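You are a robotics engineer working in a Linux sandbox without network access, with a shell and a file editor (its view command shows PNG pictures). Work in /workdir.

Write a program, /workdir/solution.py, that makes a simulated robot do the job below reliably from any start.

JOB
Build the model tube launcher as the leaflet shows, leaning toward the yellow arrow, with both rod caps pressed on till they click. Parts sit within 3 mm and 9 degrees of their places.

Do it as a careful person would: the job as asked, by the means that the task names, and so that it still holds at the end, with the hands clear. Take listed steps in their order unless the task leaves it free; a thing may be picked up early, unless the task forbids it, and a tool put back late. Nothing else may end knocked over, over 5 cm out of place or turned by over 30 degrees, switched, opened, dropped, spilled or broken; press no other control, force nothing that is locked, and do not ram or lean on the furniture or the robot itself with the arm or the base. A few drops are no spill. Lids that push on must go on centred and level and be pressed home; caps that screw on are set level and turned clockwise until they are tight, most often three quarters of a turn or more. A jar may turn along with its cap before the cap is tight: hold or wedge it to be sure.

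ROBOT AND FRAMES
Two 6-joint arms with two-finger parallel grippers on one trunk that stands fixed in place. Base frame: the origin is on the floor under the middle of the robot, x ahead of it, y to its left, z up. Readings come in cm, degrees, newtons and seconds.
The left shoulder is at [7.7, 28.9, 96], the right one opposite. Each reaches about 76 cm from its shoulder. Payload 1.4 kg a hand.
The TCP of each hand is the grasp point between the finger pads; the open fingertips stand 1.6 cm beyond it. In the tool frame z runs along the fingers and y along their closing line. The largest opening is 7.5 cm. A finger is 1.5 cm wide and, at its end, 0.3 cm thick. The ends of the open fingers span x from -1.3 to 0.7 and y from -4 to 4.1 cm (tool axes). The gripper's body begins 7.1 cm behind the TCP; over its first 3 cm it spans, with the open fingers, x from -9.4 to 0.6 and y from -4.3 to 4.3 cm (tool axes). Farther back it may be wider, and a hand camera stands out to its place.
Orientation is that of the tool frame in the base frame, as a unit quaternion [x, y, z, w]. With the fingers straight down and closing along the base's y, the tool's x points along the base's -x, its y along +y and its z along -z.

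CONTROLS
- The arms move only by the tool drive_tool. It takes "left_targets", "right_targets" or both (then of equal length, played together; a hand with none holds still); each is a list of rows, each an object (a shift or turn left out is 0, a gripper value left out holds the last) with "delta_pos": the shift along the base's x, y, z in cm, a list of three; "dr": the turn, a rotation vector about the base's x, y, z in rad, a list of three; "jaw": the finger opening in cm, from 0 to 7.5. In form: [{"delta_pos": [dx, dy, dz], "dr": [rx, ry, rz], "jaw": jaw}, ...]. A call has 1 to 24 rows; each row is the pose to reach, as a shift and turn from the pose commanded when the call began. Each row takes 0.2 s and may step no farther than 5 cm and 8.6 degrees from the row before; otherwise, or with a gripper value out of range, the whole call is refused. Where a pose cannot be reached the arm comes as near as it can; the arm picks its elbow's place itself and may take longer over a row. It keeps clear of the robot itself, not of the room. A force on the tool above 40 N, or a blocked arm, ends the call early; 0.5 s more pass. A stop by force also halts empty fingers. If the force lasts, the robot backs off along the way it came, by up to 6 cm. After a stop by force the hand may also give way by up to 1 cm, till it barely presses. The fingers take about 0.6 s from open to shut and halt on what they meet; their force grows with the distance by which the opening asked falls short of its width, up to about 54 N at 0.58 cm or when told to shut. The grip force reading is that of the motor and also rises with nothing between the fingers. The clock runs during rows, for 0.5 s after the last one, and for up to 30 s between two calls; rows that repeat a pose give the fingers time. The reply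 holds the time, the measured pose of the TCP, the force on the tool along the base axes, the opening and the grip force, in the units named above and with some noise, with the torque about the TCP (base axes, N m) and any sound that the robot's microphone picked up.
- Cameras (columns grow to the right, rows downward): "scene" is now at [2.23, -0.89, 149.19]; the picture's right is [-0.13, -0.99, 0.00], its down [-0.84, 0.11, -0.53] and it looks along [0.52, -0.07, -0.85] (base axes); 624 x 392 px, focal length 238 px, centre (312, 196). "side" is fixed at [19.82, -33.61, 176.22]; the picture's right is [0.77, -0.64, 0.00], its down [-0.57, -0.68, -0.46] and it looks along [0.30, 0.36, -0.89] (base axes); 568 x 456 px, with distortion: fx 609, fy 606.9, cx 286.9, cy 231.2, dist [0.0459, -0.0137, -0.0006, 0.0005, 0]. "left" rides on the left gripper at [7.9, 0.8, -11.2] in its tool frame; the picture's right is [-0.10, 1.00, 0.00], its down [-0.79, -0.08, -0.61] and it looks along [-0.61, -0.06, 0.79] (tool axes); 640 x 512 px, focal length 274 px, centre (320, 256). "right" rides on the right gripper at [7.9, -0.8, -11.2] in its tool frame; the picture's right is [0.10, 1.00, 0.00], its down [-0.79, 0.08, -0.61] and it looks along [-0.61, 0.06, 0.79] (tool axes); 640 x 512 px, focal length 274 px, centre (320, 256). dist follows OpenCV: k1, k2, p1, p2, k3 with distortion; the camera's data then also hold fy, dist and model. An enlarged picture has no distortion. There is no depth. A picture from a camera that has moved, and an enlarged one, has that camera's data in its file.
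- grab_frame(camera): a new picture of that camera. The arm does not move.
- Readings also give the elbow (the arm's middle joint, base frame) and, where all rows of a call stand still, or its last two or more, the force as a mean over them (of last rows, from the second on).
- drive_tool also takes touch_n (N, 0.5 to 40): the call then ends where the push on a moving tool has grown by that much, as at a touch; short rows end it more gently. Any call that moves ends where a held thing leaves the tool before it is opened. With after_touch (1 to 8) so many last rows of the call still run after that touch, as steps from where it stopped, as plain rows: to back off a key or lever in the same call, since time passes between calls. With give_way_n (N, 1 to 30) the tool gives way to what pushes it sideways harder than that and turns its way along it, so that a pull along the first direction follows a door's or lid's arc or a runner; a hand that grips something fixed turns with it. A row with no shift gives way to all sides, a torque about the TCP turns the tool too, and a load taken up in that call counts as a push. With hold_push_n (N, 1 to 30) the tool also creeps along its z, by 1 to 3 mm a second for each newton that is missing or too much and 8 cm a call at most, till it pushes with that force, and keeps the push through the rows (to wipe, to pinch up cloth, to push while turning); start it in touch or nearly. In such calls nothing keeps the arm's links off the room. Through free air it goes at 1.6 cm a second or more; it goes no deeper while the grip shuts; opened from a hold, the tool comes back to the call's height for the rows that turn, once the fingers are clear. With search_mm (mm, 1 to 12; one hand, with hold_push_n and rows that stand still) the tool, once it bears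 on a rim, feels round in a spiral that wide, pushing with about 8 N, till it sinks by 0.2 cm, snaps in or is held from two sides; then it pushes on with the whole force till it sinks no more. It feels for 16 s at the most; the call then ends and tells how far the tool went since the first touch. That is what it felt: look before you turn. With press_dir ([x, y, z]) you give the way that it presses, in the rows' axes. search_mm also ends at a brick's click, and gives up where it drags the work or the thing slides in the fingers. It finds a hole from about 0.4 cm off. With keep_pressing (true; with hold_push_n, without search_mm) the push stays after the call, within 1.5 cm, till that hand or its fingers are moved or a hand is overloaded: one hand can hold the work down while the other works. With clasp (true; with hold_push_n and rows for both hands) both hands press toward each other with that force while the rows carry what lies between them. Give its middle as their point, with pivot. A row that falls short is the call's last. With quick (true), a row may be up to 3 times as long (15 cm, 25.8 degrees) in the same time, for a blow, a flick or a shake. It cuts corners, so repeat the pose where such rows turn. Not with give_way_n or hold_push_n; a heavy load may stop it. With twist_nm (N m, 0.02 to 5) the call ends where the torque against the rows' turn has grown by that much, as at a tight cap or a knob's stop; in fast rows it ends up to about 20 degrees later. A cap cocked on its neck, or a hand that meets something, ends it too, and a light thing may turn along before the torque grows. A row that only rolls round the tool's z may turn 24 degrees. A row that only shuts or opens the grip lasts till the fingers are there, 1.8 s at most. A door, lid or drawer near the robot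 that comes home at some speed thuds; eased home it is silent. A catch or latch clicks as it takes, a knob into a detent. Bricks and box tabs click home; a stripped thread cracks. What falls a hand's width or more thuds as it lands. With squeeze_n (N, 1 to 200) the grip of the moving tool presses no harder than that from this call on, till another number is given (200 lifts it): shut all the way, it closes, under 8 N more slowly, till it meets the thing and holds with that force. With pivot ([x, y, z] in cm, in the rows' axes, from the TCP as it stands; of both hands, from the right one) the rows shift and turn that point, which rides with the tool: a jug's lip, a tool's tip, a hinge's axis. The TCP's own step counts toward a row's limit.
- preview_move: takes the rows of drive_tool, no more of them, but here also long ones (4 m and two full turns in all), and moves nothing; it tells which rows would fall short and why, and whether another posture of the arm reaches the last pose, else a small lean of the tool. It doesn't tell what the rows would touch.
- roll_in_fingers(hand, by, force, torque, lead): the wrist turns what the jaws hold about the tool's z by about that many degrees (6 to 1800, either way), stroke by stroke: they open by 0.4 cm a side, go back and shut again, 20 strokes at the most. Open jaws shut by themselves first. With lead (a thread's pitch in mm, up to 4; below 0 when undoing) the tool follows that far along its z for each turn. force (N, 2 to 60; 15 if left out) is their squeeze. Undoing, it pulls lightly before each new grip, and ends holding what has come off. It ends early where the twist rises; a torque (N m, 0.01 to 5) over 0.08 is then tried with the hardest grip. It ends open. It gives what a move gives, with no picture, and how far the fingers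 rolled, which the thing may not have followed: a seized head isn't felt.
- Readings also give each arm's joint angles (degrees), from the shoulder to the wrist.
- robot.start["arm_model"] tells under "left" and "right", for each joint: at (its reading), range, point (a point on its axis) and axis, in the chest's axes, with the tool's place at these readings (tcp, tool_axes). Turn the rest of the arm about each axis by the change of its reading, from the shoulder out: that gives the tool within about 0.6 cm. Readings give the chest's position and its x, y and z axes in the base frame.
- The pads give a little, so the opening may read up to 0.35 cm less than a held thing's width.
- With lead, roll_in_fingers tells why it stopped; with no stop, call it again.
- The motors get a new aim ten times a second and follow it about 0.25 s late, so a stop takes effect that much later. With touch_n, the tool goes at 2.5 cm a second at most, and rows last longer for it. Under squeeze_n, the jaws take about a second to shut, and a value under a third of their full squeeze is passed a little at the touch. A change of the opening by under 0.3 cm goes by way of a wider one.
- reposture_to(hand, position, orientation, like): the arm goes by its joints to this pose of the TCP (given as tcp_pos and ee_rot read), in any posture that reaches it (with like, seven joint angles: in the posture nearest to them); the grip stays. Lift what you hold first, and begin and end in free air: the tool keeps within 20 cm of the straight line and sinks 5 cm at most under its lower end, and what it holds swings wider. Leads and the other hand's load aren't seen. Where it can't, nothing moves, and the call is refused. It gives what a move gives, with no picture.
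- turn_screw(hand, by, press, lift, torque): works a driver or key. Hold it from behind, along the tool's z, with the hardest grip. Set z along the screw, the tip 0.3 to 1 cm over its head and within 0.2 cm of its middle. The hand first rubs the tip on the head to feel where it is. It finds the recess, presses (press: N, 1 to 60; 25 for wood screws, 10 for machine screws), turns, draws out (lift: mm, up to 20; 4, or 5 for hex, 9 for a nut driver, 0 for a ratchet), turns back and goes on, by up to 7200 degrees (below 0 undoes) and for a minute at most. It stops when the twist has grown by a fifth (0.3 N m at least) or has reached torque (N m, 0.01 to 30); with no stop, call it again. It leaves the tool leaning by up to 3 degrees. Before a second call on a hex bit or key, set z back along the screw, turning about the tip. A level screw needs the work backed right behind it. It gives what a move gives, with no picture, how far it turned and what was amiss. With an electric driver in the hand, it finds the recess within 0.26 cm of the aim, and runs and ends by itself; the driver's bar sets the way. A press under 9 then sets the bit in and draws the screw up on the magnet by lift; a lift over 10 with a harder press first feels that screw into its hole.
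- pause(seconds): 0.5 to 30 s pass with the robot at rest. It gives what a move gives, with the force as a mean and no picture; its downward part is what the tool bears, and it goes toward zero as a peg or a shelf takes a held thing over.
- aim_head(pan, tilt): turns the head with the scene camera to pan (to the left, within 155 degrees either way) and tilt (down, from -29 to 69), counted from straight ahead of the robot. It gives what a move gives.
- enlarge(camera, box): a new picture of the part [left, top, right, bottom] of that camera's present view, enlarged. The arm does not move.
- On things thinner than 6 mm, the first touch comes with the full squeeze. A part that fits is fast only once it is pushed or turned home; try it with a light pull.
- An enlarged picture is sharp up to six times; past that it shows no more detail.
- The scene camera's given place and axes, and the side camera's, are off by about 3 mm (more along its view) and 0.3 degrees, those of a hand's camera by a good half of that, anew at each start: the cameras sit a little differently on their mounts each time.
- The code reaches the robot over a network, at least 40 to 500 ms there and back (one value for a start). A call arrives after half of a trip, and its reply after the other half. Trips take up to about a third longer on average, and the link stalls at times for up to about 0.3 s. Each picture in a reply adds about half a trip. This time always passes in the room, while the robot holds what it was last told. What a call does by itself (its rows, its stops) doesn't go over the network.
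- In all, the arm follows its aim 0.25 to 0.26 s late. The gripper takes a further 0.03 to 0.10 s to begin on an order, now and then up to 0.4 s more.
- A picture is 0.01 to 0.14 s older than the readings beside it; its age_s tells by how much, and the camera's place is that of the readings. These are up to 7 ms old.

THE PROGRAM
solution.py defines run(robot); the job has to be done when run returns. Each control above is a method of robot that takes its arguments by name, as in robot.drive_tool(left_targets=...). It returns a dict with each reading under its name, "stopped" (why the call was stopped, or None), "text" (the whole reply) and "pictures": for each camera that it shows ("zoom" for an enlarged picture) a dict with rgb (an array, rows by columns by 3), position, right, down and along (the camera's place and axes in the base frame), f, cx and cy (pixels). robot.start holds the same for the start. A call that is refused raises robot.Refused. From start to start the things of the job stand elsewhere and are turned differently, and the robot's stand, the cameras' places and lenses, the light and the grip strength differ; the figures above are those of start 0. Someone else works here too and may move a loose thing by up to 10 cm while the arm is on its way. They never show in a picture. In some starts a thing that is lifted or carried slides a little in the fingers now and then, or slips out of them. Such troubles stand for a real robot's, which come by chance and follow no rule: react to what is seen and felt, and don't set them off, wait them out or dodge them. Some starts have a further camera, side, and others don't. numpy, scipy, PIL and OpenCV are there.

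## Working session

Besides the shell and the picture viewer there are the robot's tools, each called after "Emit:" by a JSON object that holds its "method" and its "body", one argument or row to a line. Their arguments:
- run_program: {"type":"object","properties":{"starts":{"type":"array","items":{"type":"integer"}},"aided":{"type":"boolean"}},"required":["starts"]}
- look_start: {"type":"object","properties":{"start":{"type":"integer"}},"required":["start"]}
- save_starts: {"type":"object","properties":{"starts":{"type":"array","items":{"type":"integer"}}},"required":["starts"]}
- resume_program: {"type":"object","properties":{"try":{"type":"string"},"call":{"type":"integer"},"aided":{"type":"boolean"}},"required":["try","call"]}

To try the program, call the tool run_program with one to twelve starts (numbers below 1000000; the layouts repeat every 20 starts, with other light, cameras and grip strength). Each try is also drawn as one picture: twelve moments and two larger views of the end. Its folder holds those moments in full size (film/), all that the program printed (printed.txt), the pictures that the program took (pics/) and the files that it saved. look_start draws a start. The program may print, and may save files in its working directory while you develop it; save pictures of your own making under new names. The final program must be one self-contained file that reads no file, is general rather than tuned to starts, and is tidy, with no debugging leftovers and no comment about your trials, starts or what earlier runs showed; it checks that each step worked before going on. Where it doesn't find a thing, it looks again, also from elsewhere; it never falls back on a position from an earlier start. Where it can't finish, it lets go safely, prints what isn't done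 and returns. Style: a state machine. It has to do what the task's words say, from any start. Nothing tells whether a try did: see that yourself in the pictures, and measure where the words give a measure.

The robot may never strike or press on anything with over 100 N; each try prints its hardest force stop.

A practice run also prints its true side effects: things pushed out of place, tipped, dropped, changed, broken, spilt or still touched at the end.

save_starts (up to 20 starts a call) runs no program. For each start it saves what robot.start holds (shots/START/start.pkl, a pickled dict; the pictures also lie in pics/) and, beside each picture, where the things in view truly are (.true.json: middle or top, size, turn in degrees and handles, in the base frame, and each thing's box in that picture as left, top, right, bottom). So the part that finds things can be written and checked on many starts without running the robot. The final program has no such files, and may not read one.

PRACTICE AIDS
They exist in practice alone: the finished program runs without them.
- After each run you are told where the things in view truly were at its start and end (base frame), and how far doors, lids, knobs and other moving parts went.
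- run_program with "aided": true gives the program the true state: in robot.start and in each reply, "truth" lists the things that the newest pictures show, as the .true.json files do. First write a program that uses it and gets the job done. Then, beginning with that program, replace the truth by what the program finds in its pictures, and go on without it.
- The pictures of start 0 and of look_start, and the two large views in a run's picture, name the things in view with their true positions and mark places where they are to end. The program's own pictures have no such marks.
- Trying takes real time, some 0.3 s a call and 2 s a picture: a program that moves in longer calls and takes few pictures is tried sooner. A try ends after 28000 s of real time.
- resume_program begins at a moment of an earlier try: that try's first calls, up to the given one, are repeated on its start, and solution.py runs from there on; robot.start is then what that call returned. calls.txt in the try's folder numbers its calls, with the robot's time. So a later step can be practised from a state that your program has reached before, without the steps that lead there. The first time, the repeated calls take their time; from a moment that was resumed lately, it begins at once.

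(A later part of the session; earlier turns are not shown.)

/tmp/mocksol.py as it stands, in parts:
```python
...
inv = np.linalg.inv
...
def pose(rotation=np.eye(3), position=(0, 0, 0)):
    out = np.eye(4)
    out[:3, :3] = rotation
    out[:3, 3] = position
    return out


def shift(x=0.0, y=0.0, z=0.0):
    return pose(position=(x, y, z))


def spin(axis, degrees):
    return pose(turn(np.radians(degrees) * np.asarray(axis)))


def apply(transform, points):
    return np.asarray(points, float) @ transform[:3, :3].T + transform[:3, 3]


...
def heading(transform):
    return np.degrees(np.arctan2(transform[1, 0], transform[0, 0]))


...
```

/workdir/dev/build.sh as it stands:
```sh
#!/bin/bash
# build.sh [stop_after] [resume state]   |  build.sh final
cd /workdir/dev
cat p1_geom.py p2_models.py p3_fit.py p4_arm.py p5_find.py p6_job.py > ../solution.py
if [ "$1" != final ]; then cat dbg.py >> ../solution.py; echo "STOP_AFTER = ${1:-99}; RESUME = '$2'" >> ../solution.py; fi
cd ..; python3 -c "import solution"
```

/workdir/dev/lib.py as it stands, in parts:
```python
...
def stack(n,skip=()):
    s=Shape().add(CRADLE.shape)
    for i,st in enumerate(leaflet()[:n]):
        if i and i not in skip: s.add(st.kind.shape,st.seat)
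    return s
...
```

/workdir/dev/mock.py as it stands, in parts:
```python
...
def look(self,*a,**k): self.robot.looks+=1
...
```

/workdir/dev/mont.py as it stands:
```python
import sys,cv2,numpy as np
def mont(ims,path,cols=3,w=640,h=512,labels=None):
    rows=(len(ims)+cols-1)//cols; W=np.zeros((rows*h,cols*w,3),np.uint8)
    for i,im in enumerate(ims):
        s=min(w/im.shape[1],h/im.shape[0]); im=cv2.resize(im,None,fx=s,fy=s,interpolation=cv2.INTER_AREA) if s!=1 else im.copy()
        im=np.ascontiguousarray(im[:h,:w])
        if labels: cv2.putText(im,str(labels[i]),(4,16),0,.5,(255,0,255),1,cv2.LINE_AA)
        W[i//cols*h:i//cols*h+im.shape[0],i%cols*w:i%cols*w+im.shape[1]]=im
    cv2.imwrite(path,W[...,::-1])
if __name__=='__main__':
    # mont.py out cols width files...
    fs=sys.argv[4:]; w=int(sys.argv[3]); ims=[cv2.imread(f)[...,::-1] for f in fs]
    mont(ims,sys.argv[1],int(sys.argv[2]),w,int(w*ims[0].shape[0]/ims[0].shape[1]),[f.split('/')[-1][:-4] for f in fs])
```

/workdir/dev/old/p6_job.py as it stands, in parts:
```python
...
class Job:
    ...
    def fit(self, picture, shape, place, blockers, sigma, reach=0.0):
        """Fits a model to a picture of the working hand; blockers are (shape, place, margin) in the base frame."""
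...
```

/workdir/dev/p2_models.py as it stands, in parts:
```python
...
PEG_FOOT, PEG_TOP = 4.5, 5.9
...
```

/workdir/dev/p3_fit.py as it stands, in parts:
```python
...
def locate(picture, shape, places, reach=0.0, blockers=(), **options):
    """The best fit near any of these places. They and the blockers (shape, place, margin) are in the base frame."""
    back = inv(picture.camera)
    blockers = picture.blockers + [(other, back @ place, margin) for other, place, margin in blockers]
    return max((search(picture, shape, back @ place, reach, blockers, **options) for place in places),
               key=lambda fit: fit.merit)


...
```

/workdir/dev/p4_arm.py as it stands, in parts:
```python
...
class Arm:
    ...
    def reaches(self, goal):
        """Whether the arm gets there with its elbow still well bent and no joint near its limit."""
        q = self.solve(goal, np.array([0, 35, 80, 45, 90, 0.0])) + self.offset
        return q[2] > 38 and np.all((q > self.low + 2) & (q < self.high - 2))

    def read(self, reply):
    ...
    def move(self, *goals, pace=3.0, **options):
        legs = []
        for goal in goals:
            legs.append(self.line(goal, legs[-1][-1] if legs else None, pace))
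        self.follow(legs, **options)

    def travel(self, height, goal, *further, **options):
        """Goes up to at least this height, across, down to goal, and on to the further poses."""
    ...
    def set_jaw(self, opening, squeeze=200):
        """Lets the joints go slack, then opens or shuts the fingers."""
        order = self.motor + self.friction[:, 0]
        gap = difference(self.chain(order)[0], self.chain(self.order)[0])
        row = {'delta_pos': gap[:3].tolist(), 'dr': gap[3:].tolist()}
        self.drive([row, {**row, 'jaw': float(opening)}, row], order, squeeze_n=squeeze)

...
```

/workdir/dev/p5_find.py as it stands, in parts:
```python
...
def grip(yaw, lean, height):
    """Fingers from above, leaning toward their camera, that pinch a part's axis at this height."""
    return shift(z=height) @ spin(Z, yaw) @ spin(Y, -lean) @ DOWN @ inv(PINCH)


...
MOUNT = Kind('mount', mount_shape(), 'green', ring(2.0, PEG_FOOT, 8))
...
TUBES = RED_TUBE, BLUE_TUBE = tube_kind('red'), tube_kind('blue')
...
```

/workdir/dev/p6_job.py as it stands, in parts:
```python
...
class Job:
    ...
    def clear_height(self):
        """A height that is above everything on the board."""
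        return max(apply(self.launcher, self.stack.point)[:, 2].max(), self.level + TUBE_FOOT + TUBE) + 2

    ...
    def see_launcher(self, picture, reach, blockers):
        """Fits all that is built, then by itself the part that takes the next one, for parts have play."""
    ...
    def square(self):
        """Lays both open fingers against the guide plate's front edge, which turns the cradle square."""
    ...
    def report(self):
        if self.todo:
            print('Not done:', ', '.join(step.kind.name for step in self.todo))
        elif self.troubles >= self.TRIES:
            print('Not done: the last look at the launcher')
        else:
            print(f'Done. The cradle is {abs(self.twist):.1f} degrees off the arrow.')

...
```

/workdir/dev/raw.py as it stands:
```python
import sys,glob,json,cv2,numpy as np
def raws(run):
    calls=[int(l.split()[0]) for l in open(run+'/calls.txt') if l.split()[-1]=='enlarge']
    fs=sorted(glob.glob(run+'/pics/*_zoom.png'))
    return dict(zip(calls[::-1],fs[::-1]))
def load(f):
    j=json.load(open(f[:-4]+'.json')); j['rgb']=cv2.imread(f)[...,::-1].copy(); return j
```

```bash
cd /workdir/dev; cat p6_job.py
```

```text
# ---------------------------------------------------------------- the job

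class Step:
    """One part of the leaflet, with its seat in the cradle's frame.

    Mouths are the heights over the seat at which it meets a rod or hole, from the top down.
    """

    def __init__(self, kind, seat, *mouths):
        self.kind, self.seat, self.mouths = kind, seat, mouths


def leaflet():
    steps = [Step(CRADLE, np.eye(4), PEG_TOP - PEG_FOOT), Step(BREECH_PLATE, SLOPE, ROD_LENGTH)]
    steps += [Step(SPACERS, SLOPE @ shift(0, y, BREECH), ROD_LENGTH - BREECH) for y in (ROD_Y, -ROD_Y)]
    steps += [Step(GUIDE_PLATE, SLOPE @ shift(z=BREECH + SPACER), ROD_LENGTH - BREECH - SPACER)]
    steps += [Step(CAPS, SLOPE @ shift(0, y, STACK), ROD_LENGTH - STACK) for y in (ROD_Y, -ROD_Y)]
    for x, row in ((1.5, (RED_TUBE, BLUE_TUBE, RED_TUBE)), (-1.5, (BLUE_TUBE, RED_TUBE, BLUE_TUBE))):
        steps += [Step(kind, SLOPE @ shift(x, y, TUBE_FOOT), STACK - TUBE_FOOT, BREECH - TUBE_FOOT)
                  for kind, y in zip(row, (3, 0, -3))]
    return steps


def assembled(steps):
    shape = Shape()
    for step in steps:
        shape.add(step.kind.shape, step.seat)
    return shape


def doubt(kind, degrees, cm):
    return degrees, degrees, 0.05 if kind.round else degrees, cm, cm, cm


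class Job:
    """The state machine. Each state is a method that returns the next state, or None at the end."""
    TRIES = 8

    def __init__(self, robot):
        self.robot = robot
        self.arms = [Arm(robot, side) for side in ('left', 'right')]
        self.arm = self.head = None
        self.todo, self.built = leaflet(), []
        self.mount = self.launcher = self.rack = None
        self.stack = Shape().add(MOUNT.shape, shift(z=-PEG_FOOT))
        self.loose = {}
        self.part = self.grip = self.seat = self.held = None
        self.gripping = self.calibrated = False
        self.troubles, self.twist, self.squarings = 0, 0.0, 0

    def run(self):
        state = self.find_mount
        while state:
            try:
                state = state()
            except (Trouble, self.robot.Refused) as trouble:
                print('Trouble:', trouble)
                self.troubles += 1
                state = self.recover if self.troubles < self.TRIES else self.give_up
                if self.troubles > self.TRIES + 2:
                    return self.report()

    # ---- helpers

    @property
    def step(self):
        return self.todo[0]

    @property
    def level(self):
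        return self.mount[2, 3]

    @property
    def axis(self):
        return (self.launcher @ self.step.seat)[:3, 2]

    def goal(self, height):
        """The tool's pose that has the held part this far above its seat."""
        return self.launcher @ self.seat @ shift(z=height) @ inv(self.held)

    def relation(self):
        """The held part's pose in the frame of its seat."""
        return inv(self.launcher @ self.seat) @ self.arm.tool @ self.held

    def miss(self):
        """How far to the side of its seat's axis the held part is, at its worst fitting point."""
        points = [(0, -ROD_Y, 0), (0, ROD_Y, 0)] if self.step.kind.symmetry == 180 else [(0, 0, 0)]
        return norm((apply(self.relation(), points) - points)[:, :2], axis=1).max()

    def holds(self):
        return self.gripping and -0.45 < self.arm.opening - self.step.kind.width < 0.6

    def clear_height(self):
        """A height that is above everything on the board."""
        return max(apply(self.launcher, self.stack.point)[:, 2].max(), self.level + TUBE_FOOT + TUBE) + 2

    def park(self, arm):
        goal = shift(25, 45 if arm.side == 'left' else -45, 102) @ DOWN
        if norm(goal[:3, 3] - arm.tool[:3, 3]) > 5:
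            arm.travel(98, goal)

    def head_view(self, centre, half_x, half_y, height):
        corners = np.array(square(half_x, half_y, 0) + square(half_x, half_y, height)) + centre
        return enlarged(self.robot, 'scene', self.head, apply(inv(self.head.camera), corners), 0)

    def look_at_seat(self, part):
        return self.arm.look(np.vstack([apply(part, self.step.kind.shape.point),
                                        apply(self.launcher, self.stack.point)]))

    def see_launcher(self, picture, reach, blockers):
        """Fits all that is built, then by itself the part that takes the next one, for parts have play."""
        host = self.built[4 if self.todo and self.step.kind in TUBES else 0] if self.built else None
        level = pose(self.mount[:3, :3], self.launcher[:3, 3])
        for places, reach in (([self.launcher], reach), ([level @ spin(Z, yaw) for yaw in (0, -5, 5)], 2.5)):
            fit = locate(picture, self.stack, places, reach, blockers, sigma=(1.5, 1.5, 2, 0.5, 0.5, 0.5))
            place = fit.place
            if len(self.built) > 1:
                rest = assembled(step for step in self.built if step is not host)
                fit = locate(picture, host.kind.shape, [place @ host.seat], 0, blockers + [(rest, place, 0.03)],
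                             sigma=(0.4, 0.4, 0.4, 0.06, 0.06, 0.03), reaches=(4, 3, 2, 2))
                place = fit.place @ inv(host.seat)
            if fit.share > 0.6:
                self.launcher = place
                return
        raise Trouble('the launcher is not seen where it should be')

    def see_held(self, picture, reach):
        """Finds the part in the fingers; it may have slid or swung between them."""
        tool, kind = self.arm.tool, self.step.kind
        shape = tube_shape(min(self.arm.opening + 0.12, kind.width)) if kind in TUBES else kind.shape
        options = dict(blockers=[(self.stack, self.launcher, 0.05)], rolls=(0,),
                       pivot=(inv(self.held) @ PINCH)[:3, 3])
        sigma = (1, 3, 0.05, 0.1, 0.1, 0.3) if kind in TUBES else doubt(kind, 3, 0.3)
        fit = locate(picture, shape, [tool @ self.held], reach, sigma=sigma, **options)
        if fit.share < 0.75:
            swung = [tool @ PINCH @ spin(Y, a) @ inv(PINCH) @ self.held for a in (0, -8, 8, -16, 16, -25, 25)]
            wide = locate(picture, shape, swung, 1.5, sigma=doubt(kind, 4, 0.6), **options)
            fit = wide if wide.merit > 1.3 * fit.merit else fit
        if fit.share < 0.45:
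            raise Trouble(f'the {kind.name} is not seen in the fingers')
        self.held = inv(tool) @ fit.place

    def observe(self, reach=0.0):
        """Measures anew how the part lies in the fingers and where the launcher stands."""
        if not self.holds():
            raise Trouble(f'the {self.step.kind.name} has slipped out of the fingers')
        picture = self.look_at_seat(self.arm.tool @ self.held)
        self.see_held(picture, reach)
        self.see_launcher(picture, max(reach, 0.5), [(self.step.kind.shape, self.arm.tool @ self.held, 0.08)])

    # ---- getting to know the table

    def find_mount(self):
        for arm in self.arms:
            self.park(arm)
        for pan, tilt in ((0, 52), (30, 52), (-30, 52), (0, 35), (0, 66)):
            self.robot.aim_head(pan=pan, tilt=tilt)
            self.head = Picture(self.robot.grab_frame(camera='scene')['pictures']['scene'])
            for _, rough in standing(self.head, MOUNT, 75, 5):
                picture = self.head_view(rough[:3, 3], 10, 10, 6)
                for _, place in standing(picture, MOUNT, rough[2, 3], 3):
                    for way in (upright(place), upright(place) @ spin(Z, 180)):
                        arrow = (np.array(ARROW) + np.mean(ARROW, 0)) / 2
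                        if shows(picture, apply(inv(picture.camera) @ way, arrow), 'yellow') > 0.6:
                            self.mount, self.launcher = way, way @ shift(z=PEG_FOOT)
                            return self.calibrate
        raise Trouble('the mount with its arrow is not to be seen')

    def calibrate(self):
        """Each hand finds its own fingers and the mount in one picture, and so learns its errors."""
        for arm, side in zip(self.arms, (1, -1)):
            self.arm = arm
            spot = self.mount[:3, 3] + (-4 - self.troubles, 3 * side, 15)
            arm.travel(98, shift(*spot) @ spin(Y, -20) @ DOWN, jaw=7.5)
            hand = hand_shape(arm.opening)
            picture = arm.look(np.vstack([apply(self.mount, MOUNT.shape.point), apply(arm.tool, hand.point)]), 1.5)
            fingers = search(picture, hand, inv(arm.eye), 0.6, rolls=(0,), pivot=arm.eye[:3, 3], sigma=[0.2] * 6)
            mount = locate(picture, MOUNT.shape, [self.mount], 4, rolls=(-6, -3, 0, 3, 6), sigma=(5, 5, 5, 2, 2, 2))
            if mount.share < 0.55:
                raise Trouble(f'the {arm.side} hand does not see the mount')
            if fingers.share > 0.5:
                arm.eye = inv(fingers.seen)
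            arm.offset += arm.solve(self.mount @ inv(mount.seen) @ inv(arm.eye)) - arm.q
            self.park(arm)
        self.calibrated = True
        return self.survey

    def survey(self):
        for arm in self.arms:
            self.park(arm)
        pictures = [self.head_view(self.mount[:3, 3] + (1.5, y, 0), 20, 22, 6) for y in (21, -21)]
        for kind in {step.kind for step in self.todo} - set(TUBES) | {RACK}:
            found = [item for picture in pictures for item in standing(picture, kind, self.level, 0.3)]
            self.loose[kind] = [upright(place) for _, place in distinct(found, kind.size)]
        self.rack = self.loose[RACK][0] if self.loose[RACK] else self.rack
        for kind in TUBES:
            places = [] if self.rack is None else [self.rack @ shift(x, y, 0.3) for x, y in RACK_HOLES]
            self.loose[kind] = [shift(*place[:3, 3]) for place in places if any(
                shows(picture, apply(inv(picture.camera) @ place, kind.marks), kind.colour) > 0.7
                for picture in pictures)]
        return self.choose

    # ---- fetching a part

    def choose(self):
        """Picks the next part, and an arm and a grip that reach both the part and its seat."""
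        if not self.todo:
            return self.review
        kind = self.step.kind
        if not self.loose[kind]:
            raise Trouble(f'no {kind.name} is to be seen')
        self.part = min(self.loose[kind], key=lambda place: place[0, 3] - 0.02 * place[1, 3])
        self.loose[kind] = [place for place in self.loose[kind] if place is not self.part]
        arms = self.arms if self.part[1, 3] > self.mount[1, 3] else self.arms[::-1]
        for arm in arms:
            for lean in (0, 5, 10, 15):
                for hold in kind.grips:
                    for yaw in range(0, 360, kind.symmetry or 90):
                        seat = self.step.seat @ spin(Z, yaw)
                        edge = shift(*self.part[:3, 3]) @ shift(x=-kind.width / 2)
                        leaning = inv(self.part) @ edge @ spin(Y, -lean) @ inv(edge) @ self.part @ hold
                        goals = [place @ shift(z=z) @ way for z in (0, 7)
                                 for place, way in ((self.part, leaning), (self.launcher @ seat, hold))]
                        if all(arm.reaches(goal) for goal in goals):
                            if arm is not self.arm:
                                self.park(self.arm)
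                            self.arm, self.grip, self.seat, self.held = arm, leaning, seat, inv(hold)
                            return self.approach
        raise Trouble(f'no arm reaches the {kind.name} and its place')

    def see_loose(self, reach):
        kind = self.step.kind
        picture = self.arm.look(apply(self.part, kind.shape.point), 1.0 + reach)
        blockers = [(RACK.shape, self.rack, 0.1)] if kind in TUBES else []
        fit = locate(picture, kind.shape, [self.part], reach, blockers, sigma=doubt(kind, 1.0, 0.7))
        if fit.share < 0.6:
            raise Trouble(f'the {kind.name} is not where it was')
        self.part = fit.place

    def approach(self):
        arm, kind = self.arm, self.step.kind
        above = min(kind.height, 3.5 if kind is CRADLE else 99) - self.grip[2, 3] + 3.7
        arm.travel(self.clear_height() + 2.5, shift(z=above) @ self.part @ self.grip, jaw=min(kind.width + 2.0, 7.5))
        self.see_loose(1.5)
        arm.move(shift(z=1.0) @ self.part @ self.grip, pace=1.5)
        self.see_loose(0.5)
        arm.settle(self.part @ self.grip, 0.2)
        return self.close

    def close(self):
        arm, kind = self.arm, self.step.kind
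        self.gripping, arm.sounds = True, ''
        arm.set_jaw(0, kind.squeeze)
        if not self.holds():
            raise Trouble(f'the fingers missed the {kind.name}')
        arm.move(self.part @ shift(z=3) @ inv(self.part) @ arm.tool, pace=1.0)
        return self.carry

    def carry(self):
        arm, step = self.arm, self.step
        points = apply(self.held, step.kind.shape.point)
        hang = max(-(points @ tool[2, :3]).min() for tool in (arm.tool, self.goal(0)))
        above = [8, 2.5] if step.kind in TUBES else [2.5]
        arm.travel(self.clear_height() + hang, *(self.goal(step.mouths[0] + gap) for gap in above))
        self.observe(1.2)
        return self.insert

    # ---- fitting it

    def next_height(self, height, aimed):
        """Where to go from this height: to just over the next mouth, through it once well aimed, or to the seat."""
        for mouth in self.step.mouths:
            if height > mouth + 0.65 or (height > mouth + 0.05 and not aimed):
                return max(mouth + 0.3, height - 2.5)
            if height > mouth - 0.3:
                return mouth - 0.5
        return max(height - 2.0, 0.1 if self.step.kind is CAPS else -0.1)

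    def insert(self):
        """Brings the part down to its seat, look by look; where it catches, it is drawn back and aimed anew."""
        arm, step = self.arm, self.step
        catches = misses = 0
        for _ in range(30):
            height = self.relation()[2, 3]
            if height < (0.35 if step.kind is CAPS else 0.15):
                return self.press if step.kind is CAPS else self.release
            aimed = self.miss() < 0.17 + 0.03 * misses
            misses = 0 if aimed or height > step.mouths[0] + 0.65 else misses + 1
            target = self.next_height(height, aimed) - (0.1 * catches if height < 0.5 else 0)
            arm.move(self.goal(target), pace=0.8 if height - target > 1.2 else 0.4, learn=target > step.mouths[0])
            self.observe()
            reached = self.relation()[2, 3]
            if target < height - 0.3 and reached > max(target + 0.33, 0.35) and target < step.mouths[0]:
                if any(abs(reached - mouth) < 0.25 for mouth in step.mouths) or height - reached < 0.2:
                    catches += 1
                    if catches > 4:
                        break
                    arm.move(self.goal(reached + 0.35), pace=0.4, learn=False)
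                    self.observe()
        raise Trouble(f'the {step.kind.name} does not go in')

    def press(self):
        """Presses a cap till it clicks. The push aims at the mount's middle, or the cradle would rock."""
        arm, depth = self.arm, 3.0
        for force in (10, 14, 17, 20, 23, 26, 30, 30):
            if 'snap' in arm.sounds or 'click' in arm.sounds:
                break
            cap = (arm.tool @ self.held)[:3, 3]
            arm.push(self.held[:3, 3], force * unit(self.launcher[:3, 3] - depth * Z - cap))
            self.observe()
            if self.launcher[:3, 2] @ unit((cap - self.launcher[:3, 3]) * (1, 1, 0)) > np.radians(3):
                depth = max(depth - 2.5, -2)
        arm.push(self.held[:3, 3], np.zeros(3))
        return self.release

    def release(self):
        arm, kind = self.arm, self.step.kind
        self.gripping = False
        arm.set_jaw(min(kind.width + (0.7 if kind.round else 1.4), 7.5))
        arm.move(shift(*self.axis * 4.5) @ arm.tool, pace=1.2)
        return self.check

    def check(self):
        """With the hand drawn back, sees whether the part sits in its seat."""
        step, kind = self.step, self.step.kind
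        picture = self.look_at_seat(self.launcher @ self.seat)
        self.see_launcher(picture, 1.0, [(kind.shape, self.launcher @ self.seat, 0.15)])
        seat = self.launcher @ self.seat
        fit = locate(picture, kind.shape, [seat], 0.5, [(self.stack, self.launcher, -0.05)],
                     sigma=(1.5, 1.5, 0.05, 0.1, 0.1, 0.3) if kind.round else doubt(kind, 3, 0.3))
        off = difference(inv(seat) @ fit.place, np.eye(4))
        if fit.share < 0.5 or norm(off[:3]) > 0.25 or np.degrees(norm(off[3:])) > 6:
            raise Trouble(f'the {kind.name} does not sit in its place')
        if kind is CRADLE:
            self.launcher = fit.place
        self.built.append(self.todo.pop(0))
        self.stack, self.troubles = assembled(self.built), 0
        return self.choose

    # ---- the end

    def review(self):
        """With the hands clear, sees that all parts are there and how far the cradle has turned on its peg."""
        for arm in self.arms:
            self.park(arm)
        picture = self.head_view(self.mount[:3, 3], 8, 9, 14)
        seat = self.mount @ shift(z=PEG_FOOT)
        whole = locate(picture, self.stack, [seat @ spin(Z, yaw) for yaw in (0, -4, 4)], 1.0,
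                       sigma=(0.5, 0.5, 3, 0.2, 0.2, 0.1))
        mount = locate(picture, MOUNT.shape, [self.mount], 0.5, [(self.stack, whole.place, 0.1)],
                       sigma=(0.2, 0.2, 1, 0.3, 0.3, 0.1))
        if min(whole.share, mount.share) < 0.45:
            raise Trouble('the launcher does not look whole')
        self.twist = heading(inv(mount.place) @ whole.place)
        return self.square if abs(self.twist) > 1.0 and self.squarings < 3 else self.report

    def square(self):
        """Lays both open fingers against the guide plate's front edge, which turns the cradle square."""
        arm = self.arm
        self.squarings += 1

        def comb(gap):
            edge = self.launcher @ spin(Z, -self.twist) @ shift(x=-gap) @ SLOPE @ shift(-2.8, 0, STACK - GUIDE)
            return edge @ spin(Y, -35) @ DOWN @ shift(1.09, 0, -1.6)

        arm.travel(self.clear_height() + 2.5, comb(6), comb(2.5), jaw=7.5)
        self.see_launcher(arm.look(apply(self.launcher, self.stack.point)), 1.2, [])
        arm.move(comb(0.8), pace=1.0)
        self.see_launcher(arm.look(apply(self.launcher, self.stack.point)), 0.5, [])
        arm.move(comb(-0.1 * self.squarings), pace=0.3, learn=False)
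        arm.move(comb(1), comb(7), pace=1.0)
        self.launcher = self.launcher @ spin(Z, -self.twist)
        return self.review

    def report(self):
        if self.todo:
            print('Not done:', ', '.join(step.kind.name for step in self.todo))
        elif self.troubles >= self.TRIES:
            print('Not done: the last look at the launcher')
        else:
            print(f'Done. The cradle is {abs(self.twist):.1f} degrees off the arrow.')

    # ---- when something has gone wrong

    def withdraw(self):
        """Draws the hand, and what it holds, off the launcher along the seat's axis."""
        arm, step = self.arm, self.step
        x, y, height = self.relation()[:3, 3]
        if np.hypot(x, y) < 3 and height < step.mouths[0] + 1.5:
            arm.move(shift(*self.axis * (step.mouths[0] + 2 - height)) @ arm.tool, pace=0.8, learn=False)

    def put_back(self):
        arm, kind = self.arm, self.step.kind
        self.withdraw()
        goal = self.part @ inv(self.held)
        arm.travel(self.clear_height() + kind.height, shift(z=3) @ goal)
        arm.move(goal, pace=0.6, learn=False)
        self.gripping = False
        arm.set_jaw(min(kind.width + 1.4, 7.5))

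    def recover(self):
        if self.mount is None:
            return self.find_mount
        if not self.calibrated:
            return self.calibrate
        if not self.todo:
            return self.review
        if self.holds():
            if self.troubles % 3:
                self.withdraw()
                return self.carry
            self.put_back()
        elif self.gripping:
            self.gripping = False
            self.arm.set_jaw(min(self.step.kind.width + 0.7, 7.5))
            self.withdraw()
        return self.survey

    def give_up(self):
        if self.todo and self.holds():
            self.put_back()
        for arm in self.arms:
            self.park(arm)
        return self.report


def run(robot):
    Job(robot).run()
```

```bash
cd /workdir/runs/016_start1; tail -32 log.txt; ls f4[2-9]*.jpg; cd /workdir; python3 dev/mont.py pics/m0.png 3 640 $(ls runs/016_start1/f4[2-9]*.jpg | head -6)
```

```text
  #390 check  (0.61/670 -0.9 0.2 1.7 r 0.1 -0.2 0.1) h0.91 (0.70/87 0.2 0 -1.2 r 0.0 0.3 0) 
#390 choose blue tube t=737 
  #393 see -25.5 4.0 -48.8 r -0.2 0 0.4  (0.92/133 2.3 -4.9 -2.0 r -0.4 0.0 0.0)
  #395 see -3.0 -2.1 -9.0 r 0.0 -0.1 0  (0.90/128 0 2.4 -0.6 r 0.0 0.3 0.0)
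#400 carry open 1.29
  #403 obs -0.2 1.1 73.6 r 0.7 0.1 0.4  (0.78/99 1.0 0.4 2.9 r 0.3 -0.2 0) (0.61/718 0.9 -1.4 0.1 r -0.3 -0.3 -0.4) h0.92
  #405 obs 0.7 -0.3 50.0 r -0.1 0.1 0.3  (0.83/105 0.2 0 -0.2 r 0 0.2 0.0) (0.60/694 0 0.7 -0.1 r 0.1 -0.2 0.0) h0.90
  #407 obs 2.1 -0.5 42.8 r 0 -1.0 0  (0.80/96 1.8 0.1 0.0 r 0.0 -1.0 0.0) (0.58/670 0.5 0.4 -0.1 r 0.0 -0.4 0) h0.93
  #409 obs -0.5 -0.1 19.1 r 0 0.9 -0.2  (0.78/79 -1.6 -0.1 -0.3 r -0.1 1.3 0) (0.53/583 0.4 0.2 -0.2 r -0.1 -0.3 0) h0.90
  #411 obs 0.8 -0.4 14.5 r -0.1 -0.1 -0.2  (0.84/84 0.1 0 -0.1 r 0 0.1 0) (0.56/618 -0.2 0.1 0.1 r 0 -0.3 0.0) h0.92
  #413 obs 0.7 0.1 7.3 r 0.2 0 0.3  (0.81/77 1.0 0.1 0.1 r 0.1 -0.7 0.0) (0.55/594 0.7 0.1 0.7 r 0.1 -1.1 -0.6) h0.90
  #415 obs 2.5 1.1 0.7 r 0.6 -1.3 -0.1  (0.95/84 0.9 0 0.1 r 0.0 -0.7 0.0) (0.58/622 0 0.2 -0.1 r -0.1 0.1 -0.3) h0.92
[([47.3, 0.1, 87.3], 26, [82.4, 92.3]), ([44.6, 0.1, 86.1], 27, [81.1, 91.0]), ([44.7, 3.2, 86.1], 27, [81.1, 91.0]), ([47.4, 3.1, 87.3], 26, [82.4, 92.3]), ([47.5, 6.1, 87.3], 27, [82.4, 92.3]), ([44.8, 6.1, 86.1], 26, [81.1, 91.0]), ([81.6, -0.2, 87.3], 0, [74.0, 100.5])]
  #418 check  (0.55/661 -1.0 -0.5 0.2 r -0.2 0.3 0.2) h0.85 (0.95/122 -0.1 1.0 0.6 r 1.2 -0.6 0) 
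#418 choose  t=793 
#418 review 
  #421 review  (W0.58/519 -0.4 2.4 -0.9 r 0.0 -1.3 -1.2) (0.89/246 -1.0 2.3 -0.6 r 0.0 0 0.2) twist -1.5
#421 square 
  #428 square  (0.61/602 -0.2 1.1 -0.4 r 0.2 -0.2 0.2) h0.66 (0.65/565 0.3 0.9 0.1 r -0.3 0.0 0.1) h0.98 
#428 review 
  #431 review  (W0.58/514 -0.4 2.3 -0.9 r 0 -1.2 -1.3) (0.87/241 -1.0 2.3 -0.6 r 0.0 0 0.2) twist -1.5
#431 square 
  #438 square  (0.63/624 -0.1 0.7 -0.1 r 0.0 0.1 -1.9) h0.92 (0.62/550 -0.5 0.5 -0.1 r 0.1 -0.1 0.5) h0.68 
#438 review 
  #441 review  (W0.59/523 -0.4 2.4 -0.8 r 0.0 -1.3 -1.2) (0.89/246 -0.9 2.3 -0.7 r 0.0 0 0.2) twist -1.4
#441 square 
  #448 square  (0.59/580 0.3 0.6 0.3 r 0.2 -0.1 -2.2) h0.95 (0.61/543 -0.6 0.7 -0.4 r 0.1 -0.1 0.4) h0.94 
#448 review 
  #451 review  (W0.59/525 -0.4 2.4 -0.8 r 0 -1.3 -1.2) (0.89/245 -1.0 2.3 -0.6 r 0.0 0 0.2) twist -1.4
Done. The cradle is 1.4 degrees off the arrow.
left offset [ 1.92 -1.98  1.90 -1.73  3.84 -1.52] eye [  7.92   0.86 -11.30] fr [ 0.09 -0.25 -0.44  0.22  0.12  0.17  0.35  1.72  0.92  1.06  0.90  0.63]
right offset [ 0.21  0.87 -1.92  2.33  0.82 -0.02] eye [  8.04  -0.72 -11.48] fr [-0.12 -0.64 -0.44  0.08  0.20  0.19  0.40  1.69  0.96  1.34  0.91  0.90]
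f421.jpg
f424.jpg
f426.jpg
f431.jpg
f434.jpg
f436.jpg
f441.jpg
f444.jpg
f446.jpg
f451.jpg
```

View /workdir/pics/m0.png

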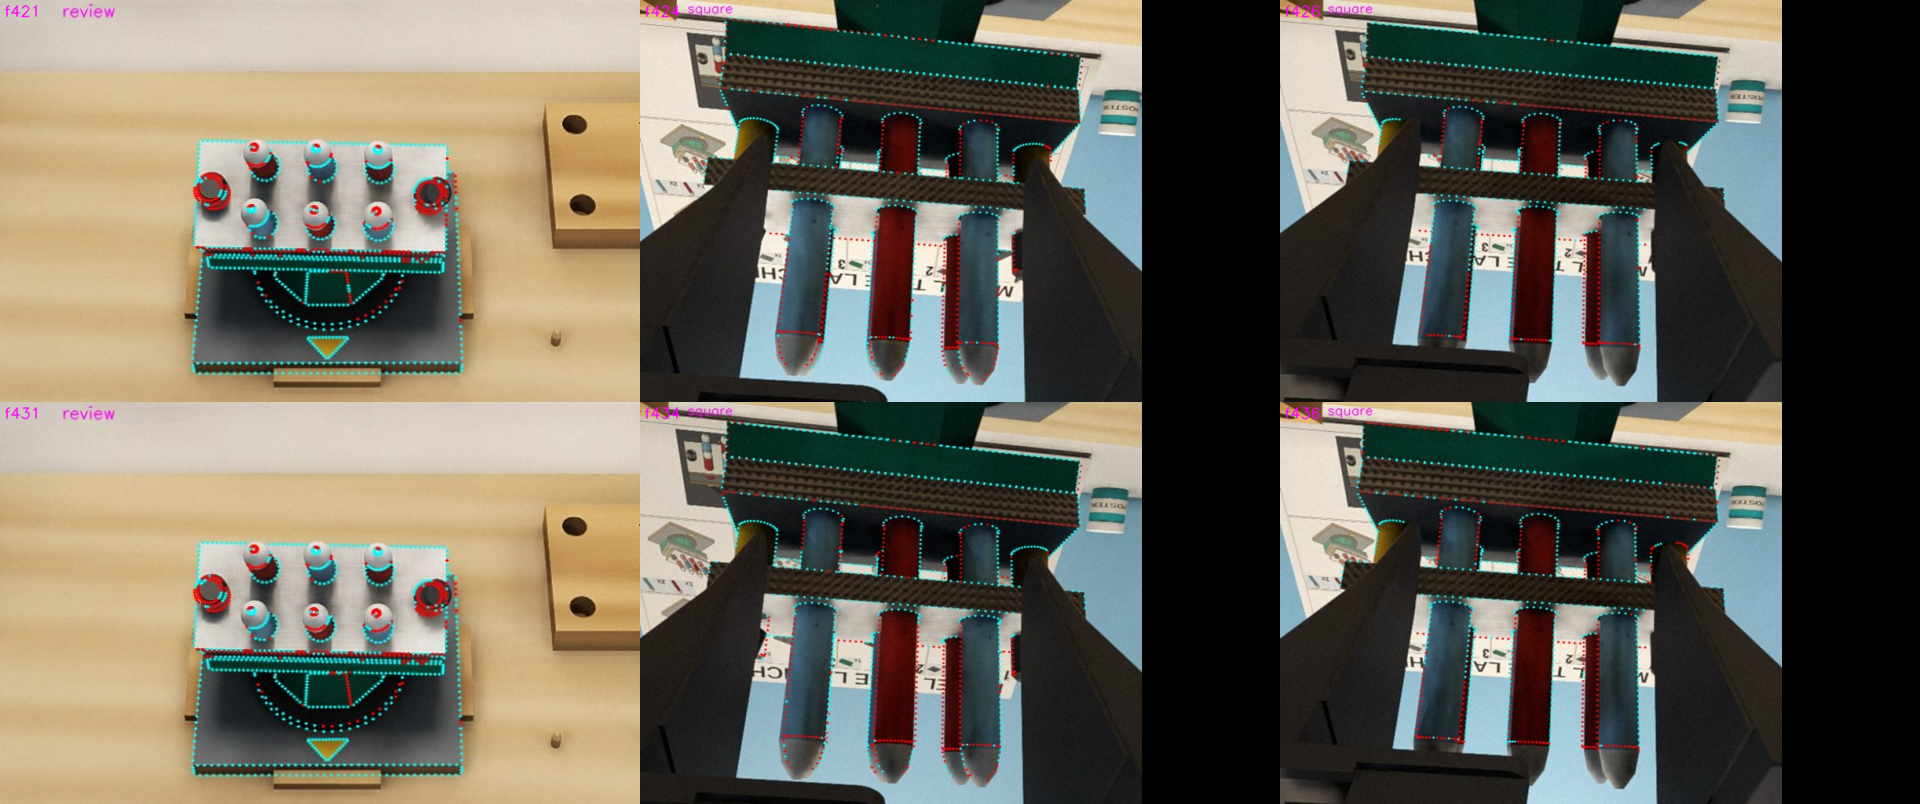

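```bash
cd /workdir; ls runs/016_start1 | grep -v '^f[0-9]' ; ls runs/016_start1/film; cat dev/lib.py; python3 - <<'E'
import pickle,numpy as np
np.set_printoptions(precision=2,suppress=True,linewidth=200)
L=pickle.load(open('runs/016_start1/log.pkl','rb'))
for l in L:
    if l['call']>=421: print(l['call'],l['side'],l['rows'],'ord-mot',l['order']-l['motor'],l['r'][l['side']+'_tcp_pos'],l['r'].get(l['side']+'_ft_force'),l['r'].get('heard'))
E
```

```text
calls.txt
events.pkl
film
film.png
fits.pkl
log.pkl
log.txt
pics
printed.txt
solution.py
state262.pkl
state287.pkl
state314.pkl
state341.pkl
state364.pkl
state390.pkl
state418.pkl
00_490s.png
01_517s.png
02_545s.png
03_575s.png
04_605s.png
05_643s.png
06_715s.png
07_753s.png
08_794s.png
09_840s.png
10_887s.png
11_896s.png
import sys,pickle,glob,json,os
src=''.join(open('/workdir/dev/'+f+'.py').read() for f in('p1_geom','p2_models','p3_fit','p4_arm','p5_find','p6_job'))
exec(src)
from raw import raws,load
from mont import mont
np.set_printoptions(precision=2,suppress=True,linewidth=170)
def draw(pic,items,up=1,box=None):
    im=np.ascontiguousarray(np.clip(pic.rgb,0,255).astype(np.uint8))
    if up!=1: im=cv2.resize(im,None,fx=up,fy=up,interpolation=cv2.INTER_CUBIC)
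    for shape,seen,bl in items:
        _,px,n=pic.edges(shape,seen,bl)
        if len(px):
            o,c=pic.edge_offsets(px,n,2)
            for (u,v),oo in zip((px+.5)*up-.5,o): cv2.circle(im,(int(round(u*16)),int(round(v*16))),16,(0,255,255) if abs(oo)<.9 else (255,255,0) if up>1 else (255,0,0),-1,cv2.LINE_AA,4)
    if box is not None:
        u,v,r=[int(a*up) for a in box]; im=im[max(v-r,0):v+r,max(u-r,0):u+r]
    return im
def stack(n,skip=()):
    s=Shape().add(CRADLE.shape)
    for i,st in enumerate(leaflet()[:n]):
        if i and i not in skip: s.add(st.kind.shape,st.seat)
    return s
def fmt(d): return '%s r %s'%(np.round(d[:3,3]*10,1),np.round(np.degrees(turn_vector(d)),1))
from scipy.spatial import cKDTree
def joint(FN,p,pics,seen,blocks=None,fixed=(),reaches=(6,4,3,2,2,2),prior=(3000,3000,3000,10,10,10)):
    names=list(p); sh=FN(p); blocks=blocks or [()]*len(pics); seen0=list(seen); tot=np.zeros(6*len(pics))
    for reach in reaches:
        A=[];b=[];W=[]
        var=[]
        for nm in names: q=dict(p); q[nm]+=1e-4; var.append(FN(q))
        for j,pic in enumerate(pics):
            pts,px,n=pic.edges(sh,seen[j],blocks[j]); o,c=pic.edge_offsets(px,n,reach)
            pull=np.column_stack([n,-(n*pts[:,:2]).sum(1)/pts[:,2]])*pic.f/pts[:,2:]; pl=pull@seen[j][:3,:3]
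            J=np.zeros((len(pts),len(names)+6*len(pics))); J[:,len(names)+6*j:][:,:6]=np.hstack([np.cross(apply(inv(seen[j]),pts),pl),pl])
            for a,nm in enumerate(names):
                p2=pic.edges(var[a],seen[j],blocks[j])[0]; d,ix=cKDTree(p2).query(pts)
                J[:,a]=np.where(d<1e-3,((p2[ix]-pts)*pull).sum(1)/1e-4,0)
            A.append(J);b.append(o);W.append(np.minimum(c/.08,1))
        A=np.vstack(A);b=np.concatenate(b);W=np.concatenate(W); x=np.zeros(A.shape[1])
        rg=np.array([30 if nm not in fixed else 1e8 for nm in names]+list(prior)*len(pics),float)
        for wd in np.array([1,.6,.4,.3])*reach:
            w=W/(1+((b-A@x)/wd)**2)**2; x=np.linalg.solve(A.T@(A*w[:,None])+np.diag(rg),A.T@(w*b)-rg*np.r_[np.zeros(len(names)),tot])
        tot+=x[len(names):]
        for a,nm in enumerate(names): p[nm]+=x[a]
        for j in range(len(pics)): s=x[len(names)+6*j:][:6]; seen[j]=seen[j]@pose(turn(s[:3]),s[3:])
        sh=FN(p)
    print({n:round(float(v),3) for n,v in p.items()},'inl %.2f'%np.mean(abs(b-A@x)<.9)); return sh
422 right 19 ord-mot [ 0.31  1.05 -1.47 -1.34  1.34  0.67] [35.51, 0.68, 97.05] [-0.7, -2.1, -1.4] None
423 right 18 ord-mot [-0.37  1.27 -0.97 -1.2  -0.97 -0.66] [40.02, 3.37, 84.98] [-1.2, -1.5, 0.4] None
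425 right 6 ord-mot [-0.39  1.29 -1.18 -0.9  -0.82 -0.58] [41.38, 3.39, 84.4] [-1.5, -1.5, 0.9] None
427 right 8 ord-mot [-0.47  1.11 -0.74  0.9  -1.05 -0.88] [42.45, 3.58, 84.54] [-1.4, -2.0, 0.9] None
428 right 17 ord-mot [ 0.47 -2.07  1.    1.44  1.01  1.1 ] [35.38, 3.73, 84.8] [1.6, 2.4, -1.1] None
429 right 18 ord-mot [-0.21 -1.17  0.75  2.2  -2.32 -1.78] [31.12, -18.74, 102.04] [1.2, 1.7, 1.1] None
430 right 17 ord-mot [-0.54  0.83 -1.34  0.54  1.07 -0.89] [25.33, -44.99, 101.09] [-1.4, 1.5, -1.6] None
432 right 19 ord-mot [ 0.38  0.99 -1.14 -1.98  1.51  0.46] [35.42, 0.48, 97.08] [-0.4, -3.2, -1.2] None
433 right 18 ord-mot [-0.5   1.17 -1.19 -1.21 -1.27 -0.76] [39.9, 3.11, 84.79] [-2.0, -2.8, 1.9] None
435 right 6 ord-mot [-0.26  1.42 -1.3   1.36 -0.66  0.84] [41.56, 3.52, 84.56] [-1.6, -2.3, 0.0] None
437 right 8 ord-mot [-0.37  1.34 -1.44 -0.71 -0.93 -0.6 ] [42.45, 3.46, 84.49] [-3.0, -2.5, 1.7] None
438 right 17 ord-mot [ 0.55 -2.02  0.99  1.23  1.18  0.86] [35.16, 3.59, 84.5] [1.4, 2.2, -1.5] None
439 right 18 ord-mot [-0.16 -0.81  0.81  1.99 -2.23 -1.62] [30.99, -18.83, 102.19] [0.8, 0.5, 0.8] None
440 right 17 ord-mot [-0.39  0.96 -1.42  0.38  1.17 -0.65] [25.36, -45.1, 101.16] [-1.6, 1.9, -2.3] None
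442 right 19 ord-mot [ 0.36  0.85 -1.24 -1.54  1.48  0.92] [35.47, 0.71, 97.04] [-1.0, -3.1, 0.0] None
443 right 18 ord-mot [-0.26  1.23 -0.96 -1.49 -0.77 -1.02] [39.96, 3.39, 84.84] [-2.1, -2.7, 0.1] None
445 right 6 ord-mot [-0.35  1.19 -0.87  1.16  1.05  0.76] [41.51, 3.54, 84.55] [-0.7, -1.8, 0.6] None
447 right 9 ord-mot [-0.44  1.11 -0.74 -1.87 -1.15 -1.12] [42.51, 3.42, 84.43] [-2.7, -2.4, 1.0] None
448 right 17 ord-mot [ 0.45 -2.19  0.94  1.46  0.91  1.01] [35.04, 3.44, 84.27] [1.4, 2.2, -1.7] None
449 right 18 ord-mot [-0.42 -0.78  0.9   1.84 -2.31 -1.89] [30.79, -18.86, 102.3] [2.0, 1.4, 2.1] None
450 right 17 ord-mot [-0.52  1.05 -1.4   0.1   1.1  -0.71] [25.17, -44.87, 101.16] [-1.4, 1.7, -1.7] None
```

```bash
cd /workdir/dev; cp p6_job.py old/p6_job_b.py; python3 - <<'E'
s=open('p6_job.py').read()
a=s.index('    def square(self):'); b=s.index('    def report(self):')
s=s[:a]+'''    def square(self):
        """Takes the guide plate between the fingers and turns the launcher square on its peg."""
        arm, plate = self.arm, self.built[4].seat
        self.squarings += 1
        holds = [grip(yaw, 25, 0.95) for yaw in (-90, 90)]
        holds = [shift(y=3 * np.sign(hold[1, 0])) @ hold for hold in holds]
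        hold = next(hold for hold in holds if arm.reaches(self.launcher @ plate @ hold))
        points = np.vstack([apply(self.launcher, self.stack.point), apply(self.mount, MOUNT.shape.point)])
        arm.travel(self.clear_height() + 2.5, self.launcher @ plate @ shift(z=8) @ hold, jaw=7.5)
        for height in (1.5, 0):
            self.see_launcher(arm.look(points), 1.2, [])
            arm.move(self.launcher @ plate @ shift(z=height) @ hold, pace=1.2)
        arm.set_jaw(0, 25)
        for _ in range(4):
            twist = self.see_twist(arm.look(points), self.launcher)
            if abs(twist) < 0.5:
                break
            arm.move(self.launcher @ spin(Z, -twist) @ inv(self.launcher) @ arm.tool, pace=0.4, learn=False)
        arm.set_jaw(7.5)
        arm.move(shift(*(self.launcher @ plate)[:3, 2] * 9) @ arm.tool, pace=1.2)
        return self.review

    def see_twist(self, picture, launcher):
        self.see_launcher(picture, 0.8, [])
        place = pose(self.mount[:3, :3], self.launcher[:3, 3]) @ shift(z=-PEG_FOOT)
        mount = locate(picture, MOUNT.shape, [place], 0.8, [(self.stack, self.launcher, 0.1)],
                       sigma=(2, 2, 3, 0.3, 0.3, 0.3))
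        twist = heading(inv(mount.place) @ self.launcher)
        print('twist', round(twist, 2))
        return twist if mount.share > 0.5 else 0.0

'''+s[b:]
s=s.replace("if fit.share < 0.75:","if fit.share < (0.6 if kind in TUBES else 0.75):")
s=s.replace("self.squarings < 3","self.squarings < 2")
open('p6_job.py','w').write(s)
E
./build.sh; cat mock.py; python3 mock.py 0 | tail -12
```

```text
import pickle,sys,os,types
import numpy as np
src=''.join(open('/workdir/dev/'+f+'.py').read() for f in('p1_geom','p2_models','p3_fit','p4_arm','p5_find','p6_job'))
open('/tmp/mocksol.py','w').write(src); sys.path.insert(0,'/tmp')
from mocksol import *
import mocksol as S
np.set_printoptions(precision=0,suppress=True,linewidth=170)
class R:
    class Refused(Exception): pass
    def __init__(s,n):
        s.start=pickle.load(open(f'/workdir/shots/{n}/start.pkl','rb')); s.r=dict(s.start); s.A={h:Arm(s,h) for h in('left','right')}; s.calls=0; s.rows=0; s.looks=0
        s.cmd={h:s.A[h].tool for h in s.A}; s.lo={h:s.A[h].q.copy() for h in s.A}; s.hi={h:s.A[h].q.copy() for h in s.A}; s.width=0; s.trace=[]
    def drive_tool(s,**k):
        s.calls+=1
        for h,a in s.A.items():
            if h+'_targets' not in k: continue
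            c0=s.cmd[h]; assert len(k[h+'_targets'])<=24
            for row in k[h+'_targets']:
                c=pose(turn(row['dr'])@c0[:3,:3],c0[:3,3]+row['delta_pos']); d=difference(c,s.cmd[h]); assert norm(d[:3])<5 and np.degrees(norm(d[3:]))<8.6
                s.cmd[h]=c; lo,hi=a.low.copy(),a.high.copy(); a.low=lo-5; a.high=hi+5; a.low[2]=2; o=a.solve(c); a.low,a.high=lo,hi; s.rows+=1
                if norm(difference(a.chain(o)[0],c))>.05: print('SHORT',h,o)
                a.q=np.clip(a.q,o-a.BAND,o+a.BAND); s.lo[h]=np.minimum(s.lo[h],a.q); s.hi[h]=np.maximum(s.hi[h],a.q)
                if 'jaw' in row: s.r[h+'_opening']=row['jaw'] or s.width
                s.trace.append((s.state,h,a.tool,s.r[h+'_opening']))
            t=a.tool; s.r[h+'_tcp_pos']=t[:3,3].tolist(); s.r[h+'_ee_rot']=Rotation.from_matrix(t[:3,:3]).as_quat().tolist(); s.r[h+'_joint angles']=np.insert(a.q,2,0).tolist()
        s.r['stopped']=None; s.r['text']=''; s.r['heard']='snap' if s.state=='press' else ''; return dict(s.r)
def loc(picture,shape,places,*a,**k): return types.SimpleNamespace(place=places[0],share=1.,count=200,merit=200)
def look(self,*a,**k): self.robot.looks+=1
S.locate=loc; Arm.look=look; Job.head_view=lambda *a: None
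def start(n):
    r=R(n); j=Job(r); j.mount=shift(48.5,3,74.8); j.launcher=j.mount@shift(z=4.5); j.rack=shift(55,-16.8,74.8); at=lambda x,y,z=74.8: shift(x,y,z); r.state=''
    j.loose={CRADLE:[at(60.5,22)],BREECH_PLATE:[at(51.9,22)],GUIDE_PLATE:[at(43.1,22)],SPACERS:[at(44,-10),at(44,-15.5)],CAPS:[at(44,-21),at(44,-26.5)],
      RED_TUBE:[at(52,-12,75.1),at(58,-12,75.1),at(58,-16.8,75.1)],BLUE_TUBE:[at(52,-16.8,75.1),at(52,-21.6,75.1),at(58,-21.6,75.1)]}
    for a in j.arms: j.park(a)
    j.arm=j.arms[0]; return r,j
if __name__=='__main__':
  for n in map(int,sys.argv[1:]):
    r,j=start(n); st=j.choose; sq=0
    while st:
        name=r.state=st.__name__
        if j.todo: r.width=j.step.kind.width
        if name=='close': print(j.step.kind.name,j.arm.side,j.part[:3,3],'q',j.arm.q,end=' ')
        if name=='release': print('seat q',j.arm.q,r.calls,r.looks,r.rows)
        if name=='report' and not sq: sq=1; st=j.square; continue
        st=st()
    print(r.calls,r.looks,r.rows,r.lo,r.hi)
    print([np.round(t[2][:3,3],1).tolist() for t in r.trace if t[0]=='square'][::3])
rod cap right [ 44. -21.  75.] q [ 15.  30. 121.   5.  96.  13.] seat q [ 51.  46.  81.  32. 129.  39.] 87 48 798
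rod cap right [ 44. -26.  75.] q [  6.  29. 123.   3.  92.   5.] seat q [ 44.  28. 109.   6. 115.  32.] 102 56 921
red tube right [ 52. -12.  75.] q [ 24.  37.  90.  25. 102.  21.] seat q [ 52.  35.  89.  14. 130.  36.] 116 65 1039
blue tube right [ 52. -17.  75.] q [18. 34. 96. 22. 99. 16.] seat q [ 49.  30.  97.  10. 128.  34.] 130 74 1166
red tube right [ 58. -12.  75.] q [ 21.  50.  68.  34. 100.  18.] seat q [ 47.  26. 104.   5. 127.  31.] 144 83 1292
blue tube right [ 52. -22.  75.] q [ 12.  31. 100.  19.  96.  10.] seat q [ 55.  33.  95.  12. 132.  39.] 158 92 1423
red tube right [ 58. -17.  75.] q [16. 46. 75. 30. 98. 14.] seat q [ 52.  28. 103.   7. 130.  36.] 173 101 1557
blue tube right [ 58. -22.  75.] q [10. 43. 80. 27. 95.  9.] seat q [ 49.  24. 110.   3. 129.  34.] 188 110 1691
twist 0.0
Done. The cradle is 0.0 degrees off the arrow.
201 114 1830 {'left': array([-33.,  -5.,  28.,  19.,  71., -83.]), 'right': array([-41., -14.,  25.,  -0.,  85., -55.])} {'left': array([ 41.,  63., 106.,  83.,  95.,  33.]), 'right': array([ 61.,  54., 123.,  83., 136.,  46.])}
[[25.0, -45.0, 101.9], [28.6, -35.9, 100.9], [32.1, -27.3, 99.8], [35.2, -19.4, 98.8], [37.9, -12.5, 98.0], [40.1, -7.0, 97.3], [41.6, -3.1, 96.8], [42.5, -0.9, 96.6], [42.6, -0.5, 96.5], [42.6, -0.5, 94.1], [43.2, -0.7, 93.1], [44.3, -0.7, 90.6], [45.2, -0.7, 88.8], [45.5, -0.7, 88.2], [45.8, -0.7, 87.5], [46.1, -0.7, 86.8], [46.1, -0.7, 86.8], [46.1, -0.7, 86.8], [45.1, -0.6, 88.9], [43.9, -0.6, 91.6], [42.9, -0.6, 93.7], [42.3, -0.6, 94.9], [42.2, -0.6, 95.1]]
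```

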